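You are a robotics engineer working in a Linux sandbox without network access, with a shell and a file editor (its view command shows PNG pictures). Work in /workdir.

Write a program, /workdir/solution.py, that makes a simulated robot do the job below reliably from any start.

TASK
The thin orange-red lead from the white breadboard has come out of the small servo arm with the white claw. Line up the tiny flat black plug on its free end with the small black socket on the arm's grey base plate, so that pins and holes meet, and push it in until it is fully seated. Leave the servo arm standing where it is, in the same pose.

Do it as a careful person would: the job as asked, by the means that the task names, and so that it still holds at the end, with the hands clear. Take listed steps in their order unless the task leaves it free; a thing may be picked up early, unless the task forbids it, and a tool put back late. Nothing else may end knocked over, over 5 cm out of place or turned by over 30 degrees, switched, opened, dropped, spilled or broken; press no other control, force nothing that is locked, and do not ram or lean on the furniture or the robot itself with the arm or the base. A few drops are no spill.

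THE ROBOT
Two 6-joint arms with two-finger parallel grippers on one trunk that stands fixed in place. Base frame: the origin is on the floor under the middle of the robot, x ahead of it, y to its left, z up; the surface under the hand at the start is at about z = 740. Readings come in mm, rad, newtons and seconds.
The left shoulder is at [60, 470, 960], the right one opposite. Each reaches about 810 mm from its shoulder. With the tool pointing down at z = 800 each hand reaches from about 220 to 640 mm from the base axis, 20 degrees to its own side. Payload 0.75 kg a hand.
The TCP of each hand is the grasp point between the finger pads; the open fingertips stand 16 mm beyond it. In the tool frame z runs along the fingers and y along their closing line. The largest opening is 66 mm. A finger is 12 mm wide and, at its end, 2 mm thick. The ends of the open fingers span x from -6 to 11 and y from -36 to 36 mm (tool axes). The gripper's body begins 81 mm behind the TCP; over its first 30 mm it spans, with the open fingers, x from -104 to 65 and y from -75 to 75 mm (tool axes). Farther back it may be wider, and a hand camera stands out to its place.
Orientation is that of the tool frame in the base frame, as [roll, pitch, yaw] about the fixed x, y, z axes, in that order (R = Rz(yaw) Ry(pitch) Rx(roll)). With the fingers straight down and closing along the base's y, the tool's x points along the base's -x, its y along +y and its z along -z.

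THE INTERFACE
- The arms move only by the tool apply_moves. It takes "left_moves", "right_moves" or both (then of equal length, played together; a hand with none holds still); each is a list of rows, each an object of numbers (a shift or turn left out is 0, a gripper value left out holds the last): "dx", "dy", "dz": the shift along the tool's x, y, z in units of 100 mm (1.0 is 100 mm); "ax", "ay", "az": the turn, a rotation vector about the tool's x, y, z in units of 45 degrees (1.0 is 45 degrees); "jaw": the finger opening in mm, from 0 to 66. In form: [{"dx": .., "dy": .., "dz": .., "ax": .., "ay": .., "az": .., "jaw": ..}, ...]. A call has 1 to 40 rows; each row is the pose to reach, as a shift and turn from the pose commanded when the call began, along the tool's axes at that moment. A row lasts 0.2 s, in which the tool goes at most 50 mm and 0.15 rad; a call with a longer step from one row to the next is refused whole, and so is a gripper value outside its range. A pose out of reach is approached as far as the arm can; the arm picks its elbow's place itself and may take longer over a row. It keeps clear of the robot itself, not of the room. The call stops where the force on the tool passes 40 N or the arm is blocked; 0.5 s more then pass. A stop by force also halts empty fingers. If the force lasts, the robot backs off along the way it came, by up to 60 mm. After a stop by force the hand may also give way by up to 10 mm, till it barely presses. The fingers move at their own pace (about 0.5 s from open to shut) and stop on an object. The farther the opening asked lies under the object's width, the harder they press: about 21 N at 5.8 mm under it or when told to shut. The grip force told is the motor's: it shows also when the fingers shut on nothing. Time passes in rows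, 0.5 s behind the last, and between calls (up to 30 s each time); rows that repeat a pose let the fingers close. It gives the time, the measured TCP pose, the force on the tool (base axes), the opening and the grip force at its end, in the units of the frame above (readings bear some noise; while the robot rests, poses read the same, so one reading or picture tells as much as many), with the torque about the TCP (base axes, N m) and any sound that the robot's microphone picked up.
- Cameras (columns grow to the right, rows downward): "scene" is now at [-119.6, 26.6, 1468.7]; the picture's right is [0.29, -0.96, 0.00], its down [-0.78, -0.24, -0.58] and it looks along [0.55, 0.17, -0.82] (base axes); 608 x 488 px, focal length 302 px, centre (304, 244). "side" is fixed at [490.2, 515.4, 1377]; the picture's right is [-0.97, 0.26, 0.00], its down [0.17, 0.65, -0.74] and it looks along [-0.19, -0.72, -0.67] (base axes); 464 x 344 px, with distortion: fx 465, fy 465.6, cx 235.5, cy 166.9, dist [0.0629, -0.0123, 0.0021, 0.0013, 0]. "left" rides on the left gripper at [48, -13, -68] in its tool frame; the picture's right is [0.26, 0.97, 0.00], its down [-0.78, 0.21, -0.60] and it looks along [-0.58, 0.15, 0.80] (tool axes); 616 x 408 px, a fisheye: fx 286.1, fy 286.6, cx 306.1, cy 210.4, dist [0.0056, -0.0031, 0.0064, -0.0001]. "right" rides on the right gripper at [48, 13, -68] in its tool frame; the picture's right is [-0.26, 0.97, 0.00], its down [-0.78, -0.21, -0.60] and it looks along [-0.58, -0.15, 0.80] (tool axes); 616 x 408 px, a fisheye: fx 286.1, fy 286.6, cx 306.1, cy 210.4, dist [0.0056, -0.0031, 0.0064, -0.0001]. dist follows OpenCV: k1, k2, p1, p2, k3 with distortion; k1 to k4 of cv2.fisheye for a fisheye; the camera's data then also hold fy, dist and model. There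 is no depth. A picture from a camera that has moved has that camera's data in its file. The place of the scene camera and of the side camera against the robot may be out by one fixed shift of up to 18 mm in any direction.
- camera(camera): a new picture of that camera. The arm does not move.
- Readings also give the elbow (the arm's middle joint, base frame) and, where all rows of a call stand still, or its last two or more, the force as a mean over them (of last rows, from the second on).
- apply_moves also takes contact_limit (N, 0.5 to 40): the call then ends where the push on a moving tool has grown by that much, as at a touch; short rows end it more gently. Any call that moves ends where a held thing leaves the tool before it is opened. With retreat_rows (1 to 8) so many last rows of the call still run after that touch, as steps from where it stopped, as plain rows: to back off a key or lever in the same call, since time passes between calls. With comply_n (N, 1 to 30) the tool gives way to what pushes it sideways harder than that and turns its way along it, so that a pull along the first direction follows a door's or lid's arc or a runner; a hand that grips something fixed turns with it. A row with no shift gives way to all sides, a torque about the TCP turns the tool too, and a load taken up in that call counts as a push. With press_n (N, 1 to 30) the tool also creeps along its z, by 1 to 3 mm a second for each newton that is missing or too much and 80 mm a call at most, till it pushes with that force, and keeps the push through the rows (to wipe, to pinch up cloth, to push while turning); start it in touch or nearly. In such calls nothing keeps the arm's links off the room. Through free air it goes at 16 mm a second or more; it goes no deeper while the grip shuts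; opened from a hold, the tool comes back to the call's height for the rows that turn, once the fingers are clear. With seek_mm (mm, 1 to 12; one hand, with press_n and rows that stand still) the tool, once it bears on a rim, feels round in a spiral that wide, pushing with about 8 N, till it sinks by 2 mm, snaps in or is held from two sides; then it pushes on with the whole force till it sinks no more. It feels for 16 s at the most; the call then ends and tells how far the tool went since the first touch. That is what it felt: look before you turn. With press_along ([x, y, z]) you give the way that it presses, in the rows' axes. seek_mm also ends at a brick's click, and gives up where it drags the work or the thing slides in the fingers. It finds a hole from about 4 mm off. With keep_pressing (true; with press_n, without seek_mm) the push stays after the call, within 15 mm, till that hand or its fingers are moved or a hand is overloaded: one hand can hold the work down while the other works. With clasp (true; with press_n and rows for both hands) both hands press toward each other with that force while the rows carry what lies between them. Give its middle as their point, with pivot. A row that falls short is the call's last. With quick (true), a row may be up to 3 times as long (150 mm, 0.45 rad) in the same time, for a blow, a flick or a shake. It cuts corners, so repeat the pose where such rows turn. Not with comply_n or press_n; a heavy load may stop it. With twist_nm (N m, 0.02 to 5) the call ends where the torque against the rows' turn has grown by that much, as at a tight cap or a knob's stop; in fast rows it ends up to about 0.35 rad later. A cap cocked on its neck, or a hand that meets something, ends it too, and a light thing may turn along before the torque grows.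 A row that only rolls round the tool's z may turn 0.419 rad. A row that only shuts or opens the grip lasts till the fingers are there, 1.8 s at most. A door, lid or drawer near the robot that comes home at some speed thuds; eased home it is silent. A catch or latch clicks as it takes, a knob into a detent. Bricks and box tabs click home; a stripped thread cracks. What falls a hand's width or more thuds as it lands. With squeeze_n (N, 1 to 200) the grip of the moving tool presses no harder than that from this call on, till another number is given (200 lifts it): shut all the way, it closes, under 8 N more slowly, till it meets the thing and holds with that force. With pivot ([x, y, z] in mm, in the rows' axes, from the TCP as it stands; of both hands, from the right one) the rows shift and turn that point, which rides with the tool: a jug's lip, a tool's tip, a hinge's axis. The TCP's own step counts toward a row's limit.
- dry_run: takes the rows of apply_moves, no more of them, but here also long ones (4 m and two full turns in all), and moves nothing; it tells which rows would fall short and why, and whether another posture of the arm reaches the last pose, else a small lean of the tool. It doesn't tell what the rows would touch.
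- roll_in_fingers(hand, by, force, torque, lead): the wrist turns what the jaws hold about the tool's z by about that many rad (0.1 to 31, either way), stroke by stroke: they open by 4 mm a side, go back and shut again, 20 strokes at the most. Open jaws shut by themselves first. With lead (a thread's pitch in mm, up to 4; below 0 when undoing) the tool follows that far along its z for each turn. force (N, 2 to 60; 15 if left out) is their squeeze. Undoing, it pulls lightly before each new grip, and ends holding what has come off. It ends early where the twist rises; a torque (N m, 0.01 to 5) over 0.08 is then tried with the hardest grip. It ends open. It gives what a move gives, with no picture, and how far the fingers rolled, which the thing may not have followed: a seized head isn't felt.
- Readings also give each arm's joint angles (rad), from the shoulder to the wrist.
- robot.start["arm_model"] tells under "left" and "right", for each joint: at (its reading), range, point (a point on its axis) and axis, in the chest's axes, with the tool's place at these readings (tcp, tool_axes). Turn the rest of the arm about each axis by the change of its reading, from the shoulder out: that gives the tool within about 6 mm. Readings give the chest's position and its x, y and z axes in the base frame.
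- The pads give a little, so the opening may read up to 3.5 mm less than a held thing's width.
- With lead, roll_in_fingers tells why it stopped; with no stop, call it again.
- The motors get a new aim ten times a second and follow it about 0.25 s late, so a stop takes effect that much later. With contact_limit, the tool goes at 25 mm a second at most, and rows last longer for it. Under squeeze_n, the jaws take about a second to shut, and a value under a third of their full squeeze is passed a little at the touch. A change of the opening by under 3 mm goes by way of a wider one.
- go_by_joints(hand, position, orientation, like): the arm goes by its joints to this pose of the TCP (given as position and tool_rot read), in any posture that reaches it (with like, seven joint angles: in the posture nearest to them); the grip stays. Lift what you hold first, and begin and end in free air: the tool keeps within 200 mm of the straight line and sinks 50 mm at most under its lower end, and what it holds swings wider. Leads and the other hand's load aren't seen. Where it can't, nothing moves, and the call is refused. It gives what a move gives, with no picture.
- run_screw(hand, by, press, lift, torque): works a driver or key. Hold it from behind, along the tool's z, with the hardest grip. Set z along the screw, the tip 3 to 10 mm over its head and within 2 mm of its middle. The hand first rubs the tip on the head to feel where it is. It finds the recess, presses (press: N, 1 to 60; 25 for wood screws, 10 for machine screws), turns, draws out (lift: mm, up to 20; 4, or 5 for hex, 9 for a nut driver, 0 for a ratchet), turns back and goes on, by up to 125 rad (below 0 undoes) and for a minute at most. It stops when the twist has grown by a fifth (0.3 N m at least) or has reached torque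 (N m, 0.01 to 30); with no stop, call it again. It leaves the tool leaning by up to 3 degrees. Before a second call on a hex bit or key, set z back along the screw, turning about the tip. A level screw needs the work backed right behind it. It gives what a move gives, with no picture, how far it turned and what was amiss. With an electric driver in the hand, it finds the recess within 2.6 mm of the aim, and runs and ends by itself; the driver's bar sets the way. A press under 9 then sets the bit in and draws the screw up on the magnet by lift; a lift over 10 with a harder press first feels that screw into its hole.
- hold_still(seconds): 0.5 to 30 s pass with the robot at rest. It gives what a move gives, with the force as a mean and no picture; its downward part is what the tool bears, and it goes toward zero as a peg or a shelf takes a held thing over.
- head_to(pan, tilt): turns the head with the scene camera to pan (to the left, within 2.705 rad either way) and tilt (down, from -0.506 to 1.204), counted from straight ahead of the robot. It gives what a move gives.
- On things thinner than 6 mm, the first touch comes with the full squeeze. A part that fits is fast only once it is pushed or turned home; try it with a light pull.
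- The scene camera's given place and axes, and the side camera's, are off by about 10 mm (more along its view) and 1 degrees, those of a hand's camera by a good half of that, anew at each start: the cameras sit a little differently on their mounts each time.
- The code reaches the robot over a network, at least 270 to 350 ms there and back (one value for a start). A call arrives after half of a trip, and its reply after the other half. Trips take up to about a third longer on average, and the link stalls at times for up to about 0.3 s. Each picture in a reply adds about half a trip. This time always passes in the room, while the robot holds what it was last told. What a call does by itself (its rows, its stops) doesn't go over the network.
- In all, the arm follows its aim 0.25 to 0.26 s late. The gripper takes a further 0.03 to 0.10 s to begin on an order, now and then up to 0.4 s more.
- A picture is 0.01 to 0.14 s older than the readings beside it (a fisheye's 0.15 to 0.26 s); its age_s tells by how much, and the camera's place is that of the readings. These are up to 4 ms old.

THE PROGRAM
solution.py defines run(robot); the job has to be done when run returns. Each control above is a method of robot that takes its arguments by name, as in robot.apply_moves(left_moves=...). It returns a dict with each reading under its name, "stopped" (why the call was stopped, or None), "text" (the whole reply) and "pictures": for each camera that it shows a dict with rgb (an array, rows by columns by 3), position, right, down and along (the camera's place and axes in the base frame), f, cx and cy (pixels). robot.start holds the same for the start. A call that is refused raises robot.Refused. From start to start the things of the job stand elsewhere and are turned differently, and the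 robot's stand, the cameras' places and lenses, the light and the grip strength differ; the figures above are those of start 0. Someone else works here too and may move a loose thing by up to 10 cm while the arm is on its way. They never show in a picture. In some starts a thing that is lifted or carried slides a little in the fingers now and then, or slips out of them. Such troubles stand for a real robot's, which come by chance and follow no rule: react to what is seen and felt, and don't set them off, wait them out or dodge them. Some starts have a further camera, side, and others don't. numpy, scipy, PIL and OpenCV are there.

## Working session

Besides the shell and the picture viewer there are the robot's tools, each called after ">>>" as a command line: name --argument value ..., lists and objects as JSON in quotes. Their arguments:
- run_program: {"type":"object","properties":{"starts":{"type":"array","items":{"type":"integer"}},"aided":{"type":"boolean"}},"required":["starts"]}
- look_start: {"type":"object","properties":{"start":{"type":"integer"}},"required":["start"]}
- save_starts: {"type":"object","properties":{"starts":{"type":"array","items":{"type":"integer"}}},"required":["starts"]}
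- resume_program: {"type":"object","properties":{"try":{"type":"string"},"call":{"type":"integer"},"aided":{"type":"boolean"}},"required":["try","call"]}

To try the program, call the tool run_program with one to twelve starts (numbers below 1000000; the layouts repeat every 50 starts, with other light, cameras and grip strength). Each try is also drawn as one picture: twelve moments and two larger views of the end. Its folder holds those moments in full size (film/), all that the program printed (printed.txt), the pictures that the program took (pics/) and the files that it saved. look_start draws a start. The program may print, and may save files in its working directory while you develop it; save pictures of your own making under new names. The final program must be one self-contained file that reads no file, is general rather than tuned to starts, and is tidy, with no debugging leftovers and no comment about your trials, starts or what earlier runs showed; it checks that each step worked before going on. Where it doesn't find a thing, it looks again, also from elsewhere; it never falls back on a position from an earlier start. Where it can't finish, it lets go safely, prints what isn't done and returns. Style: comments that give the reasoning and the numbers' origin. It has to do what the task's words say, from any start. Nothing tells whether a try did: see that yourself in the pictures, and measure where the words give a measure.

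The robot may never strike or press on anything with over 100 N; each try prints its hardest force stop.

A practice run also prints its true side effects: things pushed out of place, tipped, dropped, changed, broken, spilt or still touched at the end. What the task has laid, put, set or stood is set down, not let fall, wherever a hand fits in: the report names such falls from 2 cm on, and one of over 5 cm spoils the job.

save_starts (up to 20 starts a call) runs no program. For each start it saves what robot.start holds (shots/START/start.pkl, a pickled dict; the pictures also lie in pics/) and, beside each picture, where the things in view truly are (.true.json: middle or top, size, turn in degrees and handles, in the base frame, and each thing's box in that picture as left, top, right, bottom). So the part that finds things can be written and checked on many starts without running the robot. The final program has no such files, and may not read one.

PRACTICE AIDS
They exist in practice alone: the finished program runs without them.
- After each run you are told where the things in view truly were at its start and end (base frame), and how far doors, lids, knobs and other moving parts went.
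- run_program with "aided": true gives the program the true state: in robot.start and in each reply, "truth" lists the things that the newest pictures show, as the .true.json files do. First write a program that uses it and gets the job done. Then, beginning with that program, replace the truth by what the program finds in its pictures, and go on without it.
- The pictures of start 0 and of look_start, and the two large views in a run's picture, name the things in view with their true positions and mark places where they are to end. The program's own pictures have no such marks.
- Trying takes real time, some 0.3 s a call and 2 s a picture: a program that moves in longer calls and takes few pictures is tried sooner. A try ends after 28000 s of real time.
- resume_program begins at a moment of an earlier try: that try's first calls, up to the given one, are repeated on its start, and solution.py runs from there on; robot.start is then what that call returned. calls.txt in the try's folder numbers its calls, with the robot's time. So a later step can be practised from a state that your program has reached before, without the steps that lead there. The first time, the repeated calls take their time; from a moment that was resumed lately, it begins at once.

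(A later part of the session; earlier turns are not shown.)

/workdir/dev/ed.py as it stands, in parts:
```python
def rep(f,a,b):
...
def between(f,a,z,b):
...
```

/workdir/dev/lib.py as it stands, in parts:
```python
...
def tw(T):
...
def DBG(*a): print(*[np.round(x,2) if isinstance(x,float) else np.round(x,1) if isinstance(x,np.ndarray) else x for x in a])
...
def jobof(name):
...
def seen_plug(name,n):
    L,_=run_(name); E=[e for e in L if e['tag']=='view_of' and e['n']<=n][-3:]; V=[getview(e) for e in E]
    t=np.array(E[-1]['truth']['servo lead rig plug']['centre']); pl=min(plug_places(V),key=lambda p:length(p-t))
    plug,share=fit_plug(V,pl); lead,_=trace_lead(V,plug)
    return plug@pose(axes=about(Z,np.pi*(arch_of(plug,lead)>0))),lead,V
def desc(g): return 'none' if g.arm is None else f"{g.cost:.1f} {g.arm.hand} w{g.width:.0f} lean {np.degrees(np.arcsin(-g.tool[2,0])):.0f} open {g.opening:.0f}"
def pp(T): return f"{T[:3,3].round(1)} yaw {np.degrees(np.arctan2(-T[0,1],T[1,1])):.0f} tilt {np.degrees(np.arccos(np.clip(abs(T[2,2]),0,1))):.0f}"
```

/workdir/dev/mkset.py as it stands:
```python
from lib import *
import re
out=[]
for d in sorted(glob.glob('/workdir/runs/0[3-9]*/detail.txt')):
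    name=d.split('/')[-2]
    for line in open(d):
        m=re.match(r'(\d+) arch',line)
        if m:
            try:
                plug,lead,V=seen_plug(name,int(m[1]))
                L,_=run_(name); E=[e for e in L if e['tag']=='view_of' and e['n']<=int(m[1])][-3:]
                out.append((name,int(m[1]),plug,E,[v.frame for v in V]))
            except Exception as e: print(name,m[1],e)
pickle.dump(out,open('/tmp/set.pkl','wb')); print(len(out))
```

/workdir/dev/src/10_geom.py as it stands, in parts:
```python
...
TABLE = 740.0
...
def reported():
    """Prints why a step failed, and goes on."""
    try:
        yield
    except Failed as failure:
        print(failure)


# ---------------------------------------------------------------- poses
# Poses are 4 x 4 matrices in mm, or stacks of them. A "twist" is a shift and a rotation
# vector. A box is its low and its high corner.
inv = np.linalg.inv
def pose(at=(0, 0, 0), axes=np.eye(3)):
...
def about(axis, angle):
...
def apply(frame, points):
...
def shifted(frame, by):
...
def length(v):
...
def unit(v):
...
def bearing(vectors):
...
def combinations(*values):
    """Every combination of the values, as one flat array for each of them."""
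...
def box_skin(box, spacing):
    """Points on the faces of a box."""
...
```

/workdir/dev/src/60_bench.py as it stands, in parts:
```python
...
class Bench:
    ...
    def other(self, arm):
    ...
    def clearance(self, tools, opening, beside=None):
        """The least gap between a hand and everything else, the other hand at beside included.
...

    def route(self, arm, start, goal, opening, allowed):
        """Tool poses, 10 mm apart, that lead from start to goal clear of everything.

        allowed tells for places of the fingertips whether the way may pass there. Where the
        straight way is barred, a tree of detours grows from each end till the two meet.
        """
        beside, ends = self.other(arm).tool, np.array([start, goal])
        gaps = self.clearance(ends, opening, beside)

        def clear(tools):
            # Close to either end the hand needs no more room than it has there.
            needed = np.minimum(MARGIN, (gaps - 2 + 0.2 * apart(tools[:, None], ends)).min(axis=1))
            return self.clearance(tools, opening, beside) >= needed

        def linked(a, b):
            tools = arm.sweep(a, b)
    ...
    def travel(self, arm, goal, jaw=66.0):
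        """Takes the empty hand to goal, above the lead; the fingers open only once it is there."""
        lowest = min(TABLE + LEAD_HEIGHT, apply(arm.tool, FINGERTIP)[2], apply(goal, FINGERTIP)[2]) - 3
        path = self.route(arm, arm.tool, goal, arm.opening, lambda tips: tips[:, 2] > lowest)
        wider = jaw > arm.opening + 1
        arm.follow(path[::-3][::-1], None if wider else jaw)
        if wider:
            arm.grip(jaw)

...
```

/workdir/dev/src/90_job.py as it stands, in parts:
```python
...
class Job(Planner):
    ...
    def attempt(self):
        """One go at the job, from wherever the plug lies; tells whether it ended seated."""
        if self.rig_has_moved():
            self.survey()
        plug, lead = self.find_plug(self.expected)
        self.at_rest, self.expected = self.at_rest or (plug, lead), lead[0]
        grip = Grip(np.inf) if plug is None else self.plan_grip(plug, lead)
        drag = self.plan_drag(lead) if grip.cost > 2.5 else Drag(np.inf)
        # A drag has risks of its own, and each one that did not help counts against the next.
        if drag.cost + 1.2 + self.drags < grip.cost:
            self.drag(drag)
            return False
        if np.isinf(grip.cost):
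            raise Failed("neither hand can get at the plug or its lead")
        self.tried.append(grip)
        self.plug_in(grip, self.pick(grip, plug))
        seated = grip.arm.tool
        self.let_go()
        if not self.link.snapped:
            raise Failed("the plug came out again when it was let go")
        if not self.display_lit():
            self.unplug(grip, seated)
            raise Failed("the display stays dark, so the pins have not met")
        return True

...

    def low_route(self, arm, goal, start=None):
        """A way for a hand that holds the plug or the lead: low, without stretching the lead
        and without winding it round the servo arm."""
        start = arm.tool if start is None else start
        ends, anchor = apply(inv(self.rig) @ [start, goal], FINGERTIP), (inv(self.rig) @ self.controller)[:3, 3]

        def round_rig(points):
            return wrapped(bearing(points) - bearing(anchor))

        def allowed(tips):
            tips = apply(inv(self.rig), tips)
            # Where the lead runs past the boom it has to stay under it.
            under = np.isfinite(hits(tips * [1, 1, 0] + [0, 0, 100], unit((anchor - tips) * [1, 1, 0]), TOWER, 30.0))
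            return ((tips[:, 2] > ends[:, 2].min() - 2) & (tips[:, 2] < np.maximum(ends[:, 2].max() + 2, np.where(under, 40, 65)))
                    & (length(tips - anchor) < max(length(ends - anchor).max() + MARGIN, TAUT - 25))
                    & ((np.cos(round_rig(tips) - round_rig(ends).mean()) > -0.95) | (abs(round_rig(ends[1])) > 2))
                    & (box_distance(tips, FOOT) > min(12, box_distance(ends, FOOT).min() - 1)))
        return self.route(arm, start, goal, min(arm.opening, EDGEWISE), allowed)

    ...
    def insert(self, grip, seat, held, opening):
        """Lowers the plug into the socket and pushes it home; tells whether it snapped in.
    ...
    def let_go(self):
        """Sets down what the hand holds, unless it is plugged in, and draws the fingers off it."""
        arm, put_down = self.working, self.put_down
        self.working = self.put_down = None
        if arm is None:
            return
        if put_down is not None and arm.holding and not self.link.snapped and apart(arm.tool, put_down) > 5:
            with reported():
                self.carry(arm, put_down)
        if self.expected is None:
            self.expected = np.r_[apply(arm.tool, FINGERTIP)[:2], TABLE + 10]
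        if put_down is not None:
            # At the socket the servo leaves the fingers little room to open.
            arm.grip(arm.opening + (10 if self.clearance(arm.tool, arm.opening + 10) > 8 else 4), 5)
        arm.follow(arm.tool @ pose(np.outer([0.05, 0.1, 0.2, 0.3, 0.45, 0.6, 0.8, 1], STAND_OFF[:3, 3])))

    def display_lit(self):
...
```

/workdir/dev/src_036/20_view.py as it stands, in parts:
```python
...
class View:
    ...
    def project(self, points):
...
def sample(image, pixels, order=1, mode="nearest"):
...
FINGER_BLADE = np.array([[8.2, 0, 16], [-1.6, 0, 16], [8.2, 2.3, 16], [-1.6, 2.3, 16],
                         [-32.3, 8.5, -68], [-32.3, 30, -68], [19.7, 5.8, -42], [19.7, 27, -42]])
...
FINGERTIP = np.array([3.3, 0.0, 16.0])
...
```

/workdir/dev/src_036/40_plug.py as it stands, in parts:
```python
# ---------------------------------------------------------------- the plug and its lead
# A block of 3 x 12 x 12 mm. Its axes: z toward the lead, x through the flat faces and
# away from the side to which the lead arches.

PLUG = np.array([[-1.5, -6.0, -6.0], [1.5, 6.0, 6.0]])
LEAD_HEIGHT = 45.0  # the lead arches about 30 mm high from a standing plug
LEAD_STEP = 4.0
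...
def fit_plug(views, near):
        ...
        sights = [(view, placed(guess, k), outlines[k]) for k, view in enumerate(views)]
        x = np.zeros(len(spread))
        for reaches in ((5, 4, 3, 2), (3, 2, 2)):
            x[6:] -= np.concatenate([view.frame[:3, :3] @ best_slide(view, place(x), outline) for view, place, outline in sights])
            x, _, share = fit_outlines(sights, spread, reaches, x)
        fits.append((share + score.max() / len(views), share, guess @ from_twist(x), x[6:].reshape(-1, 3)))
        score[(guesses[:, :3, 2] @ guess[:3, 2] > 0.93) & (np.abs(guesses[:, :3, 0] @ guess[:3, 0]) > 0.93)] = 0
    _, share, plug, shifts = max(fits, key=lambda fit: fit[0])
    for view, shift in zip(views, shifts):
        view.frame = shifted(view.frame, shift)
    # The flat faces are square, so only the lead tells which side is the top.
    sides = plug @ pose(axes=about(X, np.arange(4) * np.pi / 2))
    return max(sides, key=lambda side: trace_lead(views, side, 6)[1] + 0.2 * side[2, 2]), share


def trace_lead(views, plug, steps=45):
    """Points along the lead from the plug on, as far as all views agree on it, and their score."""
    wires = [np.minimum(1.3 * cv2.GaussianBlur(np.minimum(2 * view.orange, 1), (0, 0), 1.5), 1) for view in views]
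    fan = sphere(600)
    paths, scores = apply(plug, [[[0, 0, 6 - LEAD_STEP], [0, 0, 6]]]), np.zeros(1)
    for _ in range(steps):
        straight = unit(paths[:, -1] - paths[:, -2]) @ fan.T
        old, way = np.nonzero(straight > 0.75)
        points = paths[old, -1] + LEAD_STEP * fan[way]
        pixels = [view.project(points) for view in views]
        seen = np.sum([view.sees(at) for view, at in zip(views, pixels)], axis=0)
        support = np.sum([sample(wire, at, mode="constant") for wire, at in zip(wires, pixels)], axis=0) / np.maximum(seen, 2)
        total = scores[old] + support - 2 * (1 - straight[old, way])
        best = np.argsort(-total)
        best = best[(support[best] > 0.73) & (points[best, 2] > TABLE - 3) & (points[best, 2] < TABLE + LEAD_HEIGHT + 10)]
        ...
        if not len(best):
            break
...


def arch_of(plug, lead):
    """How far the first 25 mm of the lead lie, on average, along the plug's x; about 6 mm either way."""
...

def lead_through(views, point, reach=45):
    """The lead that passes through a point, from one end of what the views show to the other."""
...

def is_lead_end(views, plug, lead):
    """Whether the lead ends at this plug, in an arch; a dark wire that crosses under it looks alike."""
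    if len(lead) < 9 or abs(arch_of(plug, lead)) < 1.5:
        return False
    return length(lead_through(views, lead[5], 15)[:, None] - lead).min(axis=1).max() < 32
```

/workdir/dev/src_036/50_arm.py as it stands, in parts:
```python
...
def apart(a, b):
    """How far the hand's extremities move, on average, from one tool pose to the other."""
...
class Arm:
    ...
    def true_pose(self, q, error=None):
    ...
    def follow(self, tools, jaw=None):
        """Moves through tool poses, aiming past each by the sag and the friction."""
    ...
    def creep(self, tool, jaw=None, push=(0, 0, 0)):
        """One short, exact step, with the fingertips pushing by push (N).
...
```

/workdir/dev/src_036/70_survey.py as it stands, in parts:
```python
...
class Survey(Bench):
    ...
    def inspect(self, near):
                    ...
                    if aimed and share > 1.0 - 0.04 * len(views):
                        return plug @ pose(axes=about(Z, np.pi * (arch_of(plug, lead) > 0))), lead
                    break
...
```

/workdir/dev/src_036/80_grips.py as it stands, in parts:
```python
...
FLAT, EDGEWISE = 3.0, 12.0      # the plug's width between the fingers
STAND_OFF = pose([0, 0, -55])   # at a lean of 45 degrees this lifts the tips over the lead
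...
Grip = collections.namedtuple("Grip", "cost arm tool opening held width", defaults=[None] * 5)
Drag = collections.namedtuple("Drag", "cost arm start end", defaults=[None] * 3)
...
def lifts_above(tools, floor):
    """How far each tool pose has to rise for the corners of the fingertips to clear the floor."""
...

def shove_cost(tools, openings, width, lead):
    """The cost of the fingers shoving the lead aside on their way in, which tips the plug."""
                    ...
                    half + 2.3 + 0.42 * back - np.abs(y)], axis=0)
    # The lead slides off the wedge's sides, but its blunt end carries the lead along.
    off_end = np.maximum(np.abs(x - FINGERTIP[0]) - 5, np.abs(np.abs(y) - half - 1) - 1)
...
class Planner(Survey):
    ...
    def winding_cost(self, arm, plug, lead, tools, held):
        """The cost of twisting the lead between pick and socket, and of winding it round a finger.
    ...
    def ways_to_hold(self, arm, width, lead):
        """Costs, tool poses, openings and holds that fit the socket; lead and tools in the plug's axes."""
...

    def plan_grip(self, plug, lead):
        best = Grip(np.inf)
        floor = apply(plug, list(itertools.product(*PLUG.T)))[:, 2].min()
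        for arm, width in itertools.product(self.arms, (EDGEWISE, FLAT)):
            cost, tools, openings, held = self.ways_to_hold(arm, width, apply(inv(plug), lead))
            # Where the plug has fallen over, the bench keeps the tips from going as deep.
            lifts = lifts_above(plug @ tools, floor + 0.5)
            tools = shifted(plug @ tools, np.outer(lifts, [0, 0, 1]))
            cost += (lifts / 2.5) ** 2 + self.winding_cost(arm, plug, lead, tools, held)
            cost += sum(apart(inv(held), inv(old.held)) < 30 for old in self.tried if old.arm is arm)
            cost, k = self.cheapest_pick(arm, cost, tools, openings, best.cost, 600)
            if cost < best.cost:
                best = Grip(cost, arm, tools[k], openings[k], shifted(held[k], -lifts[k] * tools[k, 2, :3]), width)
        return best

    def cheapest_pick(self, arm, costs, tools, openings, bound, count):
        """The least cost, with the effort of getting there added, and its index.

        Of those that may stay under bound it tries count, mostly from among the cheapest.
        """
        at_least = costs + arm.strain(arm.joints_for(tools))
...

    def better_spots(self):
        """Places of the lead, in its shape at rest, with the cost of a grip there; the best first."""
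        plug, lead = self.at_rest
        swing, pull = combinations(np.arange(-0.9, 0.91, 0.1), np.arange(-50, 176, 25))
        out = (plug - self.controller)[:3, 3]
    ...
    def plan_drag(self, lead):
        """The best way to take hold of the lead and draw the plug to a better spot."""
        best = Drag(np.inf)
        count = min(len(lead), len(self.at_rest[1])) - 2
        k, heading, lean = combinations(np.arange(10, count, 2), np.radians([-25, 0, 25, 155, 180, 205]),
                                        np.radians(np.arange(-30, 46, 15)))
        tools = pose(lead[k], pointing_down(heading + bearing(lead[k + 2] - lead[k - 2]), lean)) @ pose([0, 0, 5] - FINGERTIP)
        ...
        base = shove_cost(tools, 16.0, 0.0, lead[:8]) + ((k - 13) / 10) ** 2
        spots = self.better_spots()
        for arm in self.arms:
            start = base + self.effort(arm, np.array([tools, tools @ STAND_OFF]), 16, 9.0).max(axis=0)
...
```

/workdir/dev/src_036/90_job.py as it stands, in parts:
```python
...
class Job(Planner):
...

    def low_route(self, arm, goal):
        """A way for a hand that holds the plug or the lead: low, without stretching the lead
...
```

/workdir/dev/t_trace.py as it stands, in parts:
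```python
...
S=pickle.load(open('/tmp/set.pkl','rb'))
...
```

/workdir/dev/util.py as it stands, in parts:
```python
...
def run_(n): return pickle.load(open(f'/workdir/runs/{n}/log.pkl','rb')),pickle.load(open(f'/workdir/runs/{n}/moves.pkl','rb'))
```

```bash
cd /workdir/dev; python mkset.py; cat > t.py <<'E'
from t_trace import *
zs=np.arange(-6,6.1,1); ys=np.linspace(-4,4,9); acc=[]
for (V,plug),s in zip(D,S):
    o=[]
    for v in V:
        c=unit(apply(inv(plug),v.frame[:3,3]))[0]
        red,green,blue=np.moveaxis(v.rgb/v.bench,2,0); yel=((red+green)/2-blue)/(green+0.1)
        P=np.stack(np.broadcast_arrays(1.5*np.sign(c),ys[None],zs[:,None]),-1); t=np.median(sample(yel,v.project(apply(plug,P.reshape(-1,3)))).reshape(len(zs),-1),axis=1)
        if c>.4: acc.append(t)
        o.append(f"{c:5.2f}:{t[2:5].mean()-t[7:11].mean():5.2f}")
    print(s[0][-2:],s[1],*o,end=' |\n' if S.index(s)%2 else ' | ') if 0 else print(s[0][-2:],s[1],*o,end=' | ')
print(np.median(acc,0))
E
python t.py
```

```text
69
51 38 -0.16:-0.00 -0.77:-0.23 -0.51: 0.01 | 51 62 -0.81: 0.01 -0.32:-0.02 -0.58: 0.02 | 51 80 -0.60: 0.00 -0.72: 0.04 -0.23:-0.02 | 53 38 -0.38: 0.43 -0.53:-0.01  0.02: 0.01 | 53 61 -0.28:-0.02 -0.42: 0.06 -0.12:-0.01 | 53 290  0.01: 0.00 -0.00: 0.00  0.03:-0.00 | 53 371 -0.02: 0.00  0.08:-0.02  0.27: 0.00 | 53 667 -0.06:-0.01  0.15:-0.00  0.04:-0.01 | 53 1307 -0.05: 0.09  0.17:-0.03  0.31: 0.06 | 54 39  0.00: 0.02  0.73: 0.19  0.41: 0.08 | 54 64 -0.63: 0.01  0.29: 0.10 -0.25: 0.00 | 56 37  0.11: 0.02  0.65: 0.18  0.51: 0.16 | 56 60 -0.52: 0.03  0.35: 0.07  0.37: 0.07 | 56 92  0.26: 0.09  0.84: 0.04  0.59: 0.12 | 58 37  0.72: 0.19  0.48: 0.16 -0.33:-0.01 | 59 38  0.19: 0.03 -0.62: 0.01 -0.67: 0.01 | 50 39 -0.25: 0.01 -0.53:-0.06 -0.65: 0.01 | 50 61 -0.51: 0.01 -0.47: 0.05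 -0.19:-0.02 | 50 86  0.27: 0.04  0.72: 0.18 -0.61: 0.01 | 50 118  0.67: 0.17  0.10: 0.03  0.51: 0.15 | 50 150  0.68: 0.17  0.13: 0.03  0.59: 0.18 | 53 40 -0.35: 0.40 -0.56:-0.01  0.07:-0.02 | 53 65  0.57: 0.17 -0.41: 0.15 -0.67: 0.01 | 55 40  0.70: 0.18  0.17: 0.02 -0.58: 0.01 | 55 68  0.49: 0.17  0.64: 0.19  0.90: 0.16 | 55 101  0.13:-0.02 -0.51: 0.00 -0.17:-0.03 | 55 130 -0.87: 0.01 -0.65: 0.00 -0.98: 0.00 | 57 41 -0.43:-0.00  0.17: 0.05  0.39: 0.07 | 57 65 -0.55: 0.00  0.39: 0.06 -0.30: 0.01 | 57 89  0.27: 0.04 -0.47: 0.01 -0.65: 0.00 | 57 109  0.43: 0.12 -0.20: 0.01 -0.51:-0.00 | 57 129  0.55: 0.15  0.12: 0.01 -0.42: 0.01 | 57 153 -0.55: 0.01  0.31: 0.02 -0.25:-0.01 | 62 40 -0.76:-0.18 -0.72: 0.00 -0.03: 0.00 | 62 64  0.71: 0.22  0.47: 0.16 -0.62: 0.00 | 65 39  0.11: 0.01 -0.36: 0.09  0.84: 0.20 | 65 63  0.78: 0.20  0.92: 0.19 -0.19: 0.02 | 65 94  0.42: 0.17  0.92: 0.17  0.90: 0.18 | 65 126  0.49: 0.19  0.92: 0.18  0.75: 0.20 | 65 159  0.18: 0.02  0.76: 0.17  0.40: 0.19 | 55 40  0.69: 0.18  0.17: 0.02 -0.59: 0.01 | 55 77  0.18: 0.00  0.81: 0.20  0.52: 0.16 | 55 103  0.40: 0.11 -0.36:-0.14  0.03:-0.03 | 55 135  0.42: 0.13 -0.30:-0.10 -0.07:-0.08 | 55 167  0.59: 0.18 -0.06:-0.06  0.16:-0.01 | 60 39  0.62: 0.17  0.70: 0.14 -0.14: 0.01 | 60 85 -0.77:-0.04 -0.37: 0.20 -0.67:-0.04 | 60 133  0.67:-0.04 -0.63: 0.01 -0.30: 0.01 | 61 39  0.78: 0.17  0.18: 0.04  0.32: 0.07 | 63 42  0.66: 0.19 -0.33:-0.09 -0.83: 0.00 | 63 68 -0.18:-0.06 -0.51: 0.01 -0.20:-0.23 | 63 98 -0.44: 0.00 -0.48: 0.00 -0.94: 0.01 | 63 125 -0.82: 0.00 -0.81:-0.00 -0.75: 0.00 | 63 152 -0.81:-0.01 -0.81:-0.00 -0.74:-0.00 | 63 179 -0.81:-0.00 -0.81:-0.00 -0.74:-0.00 | 63 207 -0.87:-0.01 -0.81:-0.00 -0.72:-0.01 | 64 40 -0.64:-0.01 -0.77: 0.02  0.10:-0.01 | 66 42 -0.69: 0.22 -0.68: 0.01  0.22: 0.04 | 66 76 -0.46: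 0.01 -0.19: 0.00  0.29: 0.08 | 67 47 -0.20:-0.01 -0.41:-0.03  0.28:-0.01 | 67 86  0.61: 0.18  0.82: 0.21  0.16:-0.04 | 67 113  0.23:-0.02  0.11:-0.05  0.75: 0.17 | 67 149 -0.72: 0.14 -0.37: 0.17  0.17:-0.01 | 68 39 -0.26: 0.00 -0.67: 0.00 -0.53: 0.00 | 69 40  0.83: 0.19  0.32: 0.05 -0.47: 0.00 | 69 68  0.62: 0.18  0.66: 0.18 -0.20:-0.02 | 69 100 -0.05:-0.02  0.71: 0.20  0.48: 0.14 | 69 130  0.40: 0.00 -0.36:-0.00  0.83: 0.19 | 69 157  0.58: 0.16  0.17: 0.02 -0.34: 0.01 | [0.03 0.09 0.18 0.26 0.3  0.29 0.23 0.15 0.07 0.04 0.04 0.05 0.05]/workdir/dev/src/40_plug.py:136: RuntimeWarning: Mean of empty slice.
  return apply(inv(plug), lead[2:7])[:, 0].mean()
numpy/_core/_methods.py:144: RuntimeWarning: invalid value encountered in scalar divide
  ret = ret.dtype.type(ret / rcount)
```

```bash
cd /workdir/dev; cat > t.py <<'E'
from t_trace import *
def gold_shown(views, plug):
    total = 0
    for view in views:
        facing = unit(apply(inv(plug), view.frame[:3, 3]))[0]
        pixels = view.project(apply(plug, np.stack(combinations([1.5], np.linspace(-4, 4, 9), [-3, -2, -1, 2, 3, 4]), axis=1)))
        red, green, blue = (sample(view.rgb[..., k], pixels) / view.bench[k] for k in range(3))
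        yellow = np.clip((2 * green - red - blue) / (green + 0.1), 0, 0.2).reshape(9, 2, 3).mean(axis=(0, 2))
        total += np.clip(4 * facing - 1, 0, 1) * ((yellow[0] - yellow[1]) / G - 0.35)
        if facing>.4: LOG.append(yellow[0]-yellow[1])
    return total
G=0.07; A=[];B=[]
for (V,plug),s in zip(D,S):
    sides=plug@pose(axes=(about(Z,np.arange(2)*np.pi)[:,None]@about(X,np.arange(4)*np.pi/2)).reshape(8,3,3))
    LOG=A; g=[gold_shown(V,sides[0])]; LOG=B; g=np.array(g+[gold_shown(V,x) for x in sides[1:]])
    tr=[trace_lead(V,x,6) for x in sides]; l=np.array([t[1] for t in tr])/6; ar=np.array([np.clip(-arch_of(x,t[0])/6,-1,1) if len(t[0])>2 else 0 for x,t in zip(sides,tr)])
    t=g+1.5*l+0.15*ar; m=t[0]-t[1:].max()
    if m<0.5: print(s[0],s[1],'%.2f'%m,g.round(1),l[:4].round(1),ar[0].round(1))
print(np.percentile(A,[0,5,25,50,75,100]).round(3).tolist(),np.percentile(B,[50,90,95,99,100]).round(3).tolist())
E
python t.py
```

```text
030_start53 290 -0.08 [0. 0. 0. 0. 0. 0. 0. 0.] [1.  0.9 0.  1. ] 0.1
030_start53 371 -0.02 [-0. -0. -0. -0.  0.  0.  0.  0.] [0. 0. 0. 0.] 0
030_start53 667 0.00 [0. 0. 0. 0. 0. 0. 0. 0.] [0. 0. 0. 0.] 0
030_start53 1307 -0.02 [-0.1 -0.1 -0.1 -0.1  0.   0.   0.   0. ] [0.9 0.8 0.  0. ] 0.2
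036_start60 133 -1.33 [-0.2 -1.4 -0.4  1.2 -0.4 -0.4 -0.4 -0.4] [0.8 0.  0.  0.8] 0.9
036_start67 149 -1.64 [ 0.   0.   0.   0.   1.6 -0.5 -1.7 -0.3] [1. 0. 0. 0.] -0.3
[0.01, 0.07, 0.097, 0.116, 0.123, 0.155] [-0.0, 0.005, 0.008, 0.014, 0.113]
```

```bash
cd /workdir/dev; cat > /tmp/e.py <<'E'
import sys; sys.path.insert(0,'/workdir/dev')
from ed import *
between('40_plug.py','    # The flat faces are square','def trace_lead','''    # The outline is the same in eight ways; the gold and the lead tell them apart.
    sides = plug @ pose(axes=about(Z, np.arange(8) // 4 * np.pi) @ about(X, np.arange(8) * np.pi / 2))
    return max(sides, key=lambda side: sum(gold_shown(view, side) for view in views) + trace_lead(views, side, 6)[1] / 4), share


def facing(view, plug):
    """The cosine of the angle at which the view meets the plug's gold side."""
    return unit(apply(inv(plug), view.frame[:3, 3]))[0]


def gold_shown(view, plug):
    """About 1 where the view shows the contacts in their place, below 0 where it should and does not."""
    pixels = view.project(apply(plug, np.stack(combinations([1.5], np.arange(-4, 5), [-3, -2, -1, 2, 3, 4]), axis=1)))
    red, green, blue = (sample(view.rgb[..., k], pixels) / view.bench[k] for k in range(3))
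    # This is about 0.1 for the contacts, and nothing for the orange lead that may cross them.
    band, rest = np.clip((2 * green - red - blue) / (green + 0.1), 0, 0.2).reshape(-1, 2, 3).mean(axis=(0, 2))
    return np.clip(4 * facing(view, plug) - 1, 0, 1) * (band - rest - 0.025) / 0.07


''')
between('40_plug.py','def arch_of','def lead_through','')
between('40_plug.py','def is_lead_end','    return length(lead_through','''def is_lead_end(views, plug, lead):
    """Whether the lead ends at this plug; a dark wire that crosses under it looks like one seen edge on."""
    if len(lead) < 9 or max(abs(facing(view, plug)) for view in views) < 0.38:
        return False
''')
rep('40_plug.py','''Its axes: z toward the lead, x through the flat faces and
# away from the side to which the lead arches.''','''Its axes: z toward the lead, x out of the flat face that
# bears a band of gold contacts near the foot.''')
rep('70_survey.py','return plug @ pose(axes=about(Z, np.pi * (arch_of(plug, lead) > 0))), lead','return plug, lead')
E
python /tmp/e.py; sed -i 's/return plug@pose(axes=about(Z,np.pi\*(arch_of(plug,lead)>0))),lead,V/return plug,lead,V/' lib.py; cat /workdir/runs/037_start60/printed.txt; python - <<'E'
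from lib import *
L,M=run_('036_start60'); B=jobof('036_start60'); a=B.arms[0]
for m in M:
    if 66<=m['n']<=75: print(m['n'],m['tag'],m['w'],m['F'],tw(inv(B.rig)@a.true_pose(m['q'])),B.clearance(a.true_pose(m['q']),m['w']+10).round(1))
print([e['n'] for e in L][-60:][:0],[ (e['n'],e['tag']) for e in L if 55<e['n']<80])
E
grep -E "^(6[0-9]|7[0-9]) " /workdir/runs/036_start60/detail.txt
```

```text
[-60.26  20.02  35.12 -19.13 145.62   4.04] 12.272788047790527 10.713202476501465
2 [ 1.12 -0.41 -1.44 -0.18  0.17 -0.09] 15.6 TRUE [397.0, -24.0, 762.0] inrig [-52.3  20.6  22. ] yaw -20.0 tilt 0
4 [ 1.27 -0.25 -2.14 -0.13  0.29 -0.18] 15.6 TRUE [397.0, -24.0, 762.0] inrig [-52.3  20.6  22. ] yaw -20.0 tilt 0
7 [-1.5  -1.27 -6.83  0.15  0.07 -0.36] 15.4 TRUE [397.0, -24.0, 762.0] inrig [-52.3  20.6  22. ] yaw -20.0 tilt 0
10 [-1.15 -0.65 -9.45  0.14 -0.1  -0.03] 15.4 TRUE [397.0, -24.0, 762.0] inrig [-52.3  20.6  22. ] yaw -20.0 tilt 0
14 [  0.79   0.06 -13.49   0.17   0.01   0.11] 15.4 TRUE [397.0, -24.0, 762.0] inrig [-52.3  20.6  22. ] yaw -20.0 tilt 0
18 [  0.95   0.06 -18.59   0.22   0.02   0.02] 15.4 TRUE [397.0, -24.0, 762.0] inrig [-52.3  20.6  22. ] yaw -20.0 tilt 0
24 [  1.04   1.04 -23.07  -0.28   0.2    0.22] 15.4 TRUE [397.0, -24.0, 762.0] inrig [-52.3  20.6  22. ] yaw -20.0 tilt 0
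32 [ -0.38   0.52 -32.69   0.11  -0.08  -0.19] 15.4 TRUE [397.0, -24.0, 762.0] inrig [-52.3  20.6  22. ] yaw -20.0 tilt 0
45 [ -0.81  -0.25 -45.91  -0.17  -0.06  -0.15] 15.4 TRUE [397.0, -24.0, 762.0] inrig [-52.3  20.6  22. ] yaw -20.0 tilt 0
66 creep 11.4 [-5.8, 11.8, 3.6] [-56.96  19.29  44.13 -19.12 145.3    4.08] 7.4
67 creep 11.4 [-1.8, 4.7, 4.7] [-56.45  18.72  40.95 -19.52 145.23   3.89] 6.7
68 creep 11.4 [6.1, -11.1, -7.4] [-56.21  19.03  40.44 -19.4  145.07   4.01] 6.5
69 creep 11.4 [7.5, -19.2, -6.6] [-56.12  18.41  40.75 -19.57 145.14   3.65] 6.4
70 creep 11.5 [6.4, -13.8, 1.6] [-57.24  19.19  37.98 -18.97 145.09   3.62] 7.6
71 creep 11.5 [7.8, -15.1, 10.4] [-57.46  19.23  37.88 -18.97 145.09   3.62] 7.8
72 creep 11.5 [9.3, -19.7, 4.3] [-57.51  19.13  37.87 -18.78 144.95   3.72] 7.8
73 grip 15.8 [4.0, -8.7, 2.9] [-59.96  20.    35.72 -19.2  145.61   4.06] 9.8
74 follow 15.4 [9.5, -20.2, -7.9] [-88.87  13.72  80.26 -19.59 145.83   4.36] 48.6
[] [(56, 'sight_held'), (57, 'rig_has_moved'), (59, 'sight_held'), (63, 'sight_socket'), (75, 'rig_has_moved'), (79, 'view_of')]
60 slack 11.968698473699238
63 socket [-0.57 -0.85  1.07] [ 0.1  -0.03  0.61] 0.7777777777777778
63 hover [-59.3  22.6  28.8] yaw -0 tilt 1 TRUE [390.0, -21.0, 769.0] inrig [-59.9  21.4  29. ] yaw -20.0 tilt 5
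64 ins 0 [-1.96  1.58  9.5   0.01  0.09  0.06] [-8.6, 19.4, 3.4] 11.4
65 ins 1 [ 0.13  0.24  5.51  0.29  0.1  -0.09] [-9.5, 21.9, 4.9] 11.4
66 ins 2 [ 0.27  0.15  5.51  0.2   0.07 -0.16] [-5.8, 11.8, 3.6] 11.4
67 ins 3 [ 0.79 -0.46  2.33 -0.02  0.02  0.09] [-1.8, 4.7, 4.7] 11.4
68 ins 4 [ 1.07 -0.13  1.84  0.11 -0.13  0.05] [6.1, -11.1, -7.4] 11.4
69 ins 5 [ 1.14 -0.82  2.14 -0.19 -0.09  0.08] [7.5, -19.2, -6.6] 11.4
70 ins 6 [ 0.07 -0.04 -0.62 -0.07 -0.19 -0.35] [6.4, -13.8, 1.6] 11.5
70 snapped at step 6
75 moved 0.0027100271002710027 369
```

```bash
cd /workdir/dev; cat > /tmp/e.py <<'E'
import sys; sys.path.insert(0,'/workdir/dev')
from ed import *
between('80_grips.py','def shove_cost','    # The lead slides off','''def within_blade(points):
    """How far points in tool axes lie inside the outline of FINGER_BLADE, seen along the closing line."""
    x, back = points[..., 0], FINGERTIP[2] - points[..., 2]
    return np.min([back, x + 1.6 + 0.365 * back, 8.2 + 0.2 * back - x], axis=0)


def shove_cost(tools, openings, width, lead):
    """The cost of the fingers shoving the lead aside on their way in, which tips the plug."""
    points = apply(inv(tools), lead[2:])
    x, y, z = np.moveaxis(points, -1, 0)
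    back, half = FINGERTIP[2] - z, np.reshape(openings, (-1, 1)) / 2
    # The wedge that a finger sweeps as it comes in and shuts.
    depth = np.min([within_blade(points), np.abs(y) - np.minimum(half, width / 2 + 0.1 * back),
                    half + 2.3 + 0.42 * back - np.abs(y)], axis=0)
''')
between('80_grips.py','    def plan_grip','    def cheapest_pick','''    def plan_grip(self, plug, lead):
        best, skin = Grip(np.inf), box_skin(PLUG, 2.0)
        floor = apply(plug, skin)[:, 2].min()
        for arm, width in itertools.product(self.arms, (EDGEWISE, FLAT)):
            cost, tools, openings, held = self.ways_to_hold(arm, width, apply(inv(plug), lead))
            # Where the plug has fallen over, the bench keeps the tips from covering as much of it.
            # They make up for some of that by going nearer to its foot.
            lifts = lifts_above(plug @ tools, floor)
            shifts = np.outer(lifts, [*-0.3 * plug[:2, 2], 1])
            tools, held = shifted(plug @ tools, shifts), held @ pose(-shifts @ plug[:3, :3])
            covered = np.clip(0.5 + within_blade(apply(held, skin)) / 2, 0, 1).mean(axis=1)
            cost += (np.maximum(0.35 - covered, 0) / 0.1) ** 2 + (lifts / 5) ** 2 + self.winding_cost(arm, plug, lead, tools, held)
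            cost += sum(apart(inv(held), inv(old.held)) < 30 for old in self.tried if old.arm is arm)
            cost, k = self.cheapest_pick(arm, cost, tools, openings, best.cost, 600)
            if cost < best.cost:
                # Tips that are to touch the bench aim 2 mm into it, which presses with about 1 N.
                best = Grip(cost, arm, shifted(tools[k], [0, 0, -min(lifts[k], 2)]), openings[k], held[k], width)
        return best

''')
rep('80_grips.py','''    def better_spots(self):
        """Places of the lead, in its shape at rest, with the cost of a grip there; the best first."""
        plug, lead = self.at_rest
''','''    def better_spots(self, plug, lead):
        """Other places for a lead of this shape, with the cost of a grip there; the best first."""
''')
rep('80_grips.py','''        best = Drag(np.inf)
        count = min(len(lead), len(self.at_rest[1])) - 2
''','''        best = Drag(np.inf)
        at_rest = self.at_rest or (pose(lead[0], about(Z, bearing(lead[0] - lead[8]))), lead)
        count = min(len(lead), len(at_rest[1])) - 2
''')
rep('80_grips.py','''        spots = self.better_spots()
''','''        spots = [spot for spot in self.better_spots(*at_rest) if length(spot[0][0] - lead[0]) > 30]
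''')
rep('90_job.py','''        self.at_rest, self.expected = self.at_rest or (plug, lead), lead[0]
        grip = Grip(np.inf) if plug is None else self.plan_grip(plug, lead)
''','''        self.expected, grip = lead[0], Grip(np.inf)
        if plug is not None:
            self.at_rest, grip = self.at_rest or (plug, lead), self.plan_grip(plug, lead)
''')
rep('90_job.py','''        arm.follow(arm.tool @ pose(np.outer([0.05, 0.1, 0.2, 0.3, 0.45, 0.6, 0.8, 1], STAND_OFF[:3, 3])))
''','''        # Short steps at first give the lead time to slide off the fingers.
        way = arm.tool @ pose(np.outer([0.04, 0.08, 0.13, 0.19, 0.26, 0.34, 0.45, 0.6, 0.8, 1], STAND_OFF[:3, 3]))
        for tool in way[:7]:
            arm.creep(tool)
        arm.follow(way[7:])
''')
rep('90_job.py','''    def low_route(self, arm, goal, start=None):''','''    def low_route(self, arm, goal):''')
rep('90_job.py','''        start = arm.tool if start is None else start
        ends, anchor = apply(inv(self.rig) @ [start, goal]''','''        ends, anchor = apply(inv(self.rig) @ [arm.tool, goal]''')
rep('90_job.py','self.route(arm, start, goal, min(arm.opening, EDGEWISE), allowed)','self.route(arm, goal, allowed)')
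rep('60_bench.py','self.route(arm, arm.tool, goal, arm.opening, lambda','self.route(arm, goal, lambda')
rep('60_bench.py','def route(self, arm, start, goal, opening, allowed):','def route(self, arm, goal, allowed):')
rep('60_bench.py','that lead from start to goal clear of everything.','that lead the hand to goal clear of everything.')
rep('60_bench.py','''        beside, ends = self.other(arm).tool, np.array([start, goal])
''','''        start, opening, beside = arm.tool, arm.opening, self.other(arm).tool
        ends = np.array([start, goal])
''')
rep('10_geom.py','''    """Prints why a step failed, and goes on."""
    try:
        yield
    except Failed as failure:
        print(failure)
''','''    """Prints why a step failed, and goes on."""
    try:
        yield
    except Failed as failure:
        print(failure)
    except (ValueError, IndexError, cv2.error) as error:
        DBG(traceback.format_exc())
        print(f"a picture or a plan came out empty: {error}")
''')
E
python /tmp/e.py; cat > t.py <<'E'
from lib import *
import time
for name,n in (('036_start60',40),('036_start60',85),('036_start60',135),('036_start67',47),('036_start67',86),('036_start67',149),('036_start63',42),('036_start63',68),('036_start63',98),('036_start63',125),('036_start63',207),('036_start55',77),('036_start55',167)):
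    plug,lead,V=seen_plug(name,n); B=jobof(name); t=time.time(); g=B.plan_grip(plug,lead); d=B.plan_drag(lead)
    print(name,n,pp(plug),plug[2,:3],desc(g),None if g.arm is None else (-inv(g.held)[:3,2],apply(inv(g.held),FINGERTIP)),'%.1f %.0fs'%(d.cost,time.time()-t))
E
python t.py
```

```text
036_start60 40 [406.6 173.5 745.1] yaw 26 tilt 0 [0.   0.01 1.  ] 2.8 left w12 lean 40 open 20 (array([-0.62, -0.16,  0.77]), array([1.25, 0.31, 0.86])) 1.6 16s
036_start60 85 [411.6  25.1 744.5] yaw -92 tilt 90 [ 0.08 -1.   -0.  ] none None 3.0 12s
036_start60 135 [397.8  56.4 746. ] yaw -85 tilt 90 [ 0.27 -0.96  0.01] none None 3.2 12s
036_start67 47 [348.7 -25.9 743.3] yaw -39 tilt 22 [0.37 0.01 0.93] 3.9 right w3 lean 10 open 17 (array([0.  , 0.07, 1.  ]), array([ 0. ,  0. , -1.5])) 2.0 7s
036_start67 86 [356.4 -25.3 743. ] yaw -21 tilt 52 [0.78 0.02 0.62] 5.1 right w3 lean 8 open 22 (array([0.  , 0.21, 0.98]), array([-0. , -2.5,  0.5])) 1.8 7s
036_start67 149 [361.   -6.  737.1] yaw -24 tilt 42 [0.66 0.08 0.74] 3.7 right w3 lean -2 open 11 (array([0.  , 0.14, 0.99]), array([-0. , -2.5, -1.5])) 2.3 7s
036_start63 42 [335.7 -57.5 746.4] yaw 102 tilt 8 [-0.03  0.14  0.99] 5.5 right w3 lean -8 open 27 (array([-0.  , -0.07,  1.  ]), array([ 0. ,  2.5, -1.5])) 0.4 5s
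036_start63 68 [290.7  -1.3 743.8] yaw 104 tilt 56 [-0.83  0.01  0.56] 4.6 left w12 lean 24 open 28 (array([-0.53,  0.06,  0.85]), array([ 1.05, -0.13,  0.18])) 0.2 5s
036_start63 98 [292.1  -2.2 743.3] yaw 108 tilt 70 [-0.94  0.01  0.34] 6.6 left w12 lean -17 open 20 (array([-0.76, -0.19,  0.62]), array([1.53, 0.38, 1.73])) 0.5 5s
036_start63 125 [296.5 -11.2 743.6] yaw 115 tilt 80 [-0.98 -0.02  0.18] 7.2 left w12 lean -23 open 20 (array([-0.8 , -0.2 ,  0.56]), array([1.15, 0.39, 1.93])) 0.5 5s
036_start63 207 [297.1 -19.  741.6] yaw 109 tilt 77 [-0.98  0.03  0.22] 6.6 left w12 lean -24 open 20 (array([-0.76, -0.19,  0.62]), array([1.35, 0.39, 1.72])) 0.5 5s
036_start55 77 [523.7  12.6 745.1] yaw 52 tilt 29 [ 0.42 -0.24  0.87] 6.0 right w12 lean 33 open 20 (array([-0.14, -0.  ,  0.99]), array([ 0.28,  0.  , -1.5 ])) 1.0 13s
036_start55 167 [541.  -50.7 747.3] yaw 82 tilt 45 [ 0.61 -0.35  0.71] 2.3 right w3 lean 36 open 19 (array([0.  , 0.41, 0.91]), array([ 0.  ,  2.5 , -0.56])) 1.2 11s
```

```bash
cd /workdir/dev; python - <<'E'
from ed import *
rep('40_plug.py','''    for view, shift in zip(views, shifts):
        view.frame = shifted(view.frame, shift)
''','''    rise = [0, 0, max(TABLE - 1 - apply(plug, PLUG_SKIN)[:, 2].min(), 0)]  # it cannot be sunk in the bench
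    plug = shifted(plug, rise)
    for view, shift in zip(views, shifts + rise):
        view.frame = shifted(view.frame, shift)
''')
rep('40_plug.py','LEAD_HEIGHT = 45.0','PLUG_SKIN = box_skin(PLUG, 2.0)\nLEAD_HEIGHT = 45.0')
rep('80_grips.py','''        best, skin = Grip(np.inf), box_skin(PLUG, 2.0)
        floor = apply(plug, skin)[:, 2].min()
''','''        best, floor = Grip(np.inf), apply(plug, PLUG_SKIN)[:, 2].min()
''')
rep('80_grips.py','apply(held, skin)','apply(held, PLUG_SKIN)')
E
./mk.sh
```

```text
1730 ../solution.py
```

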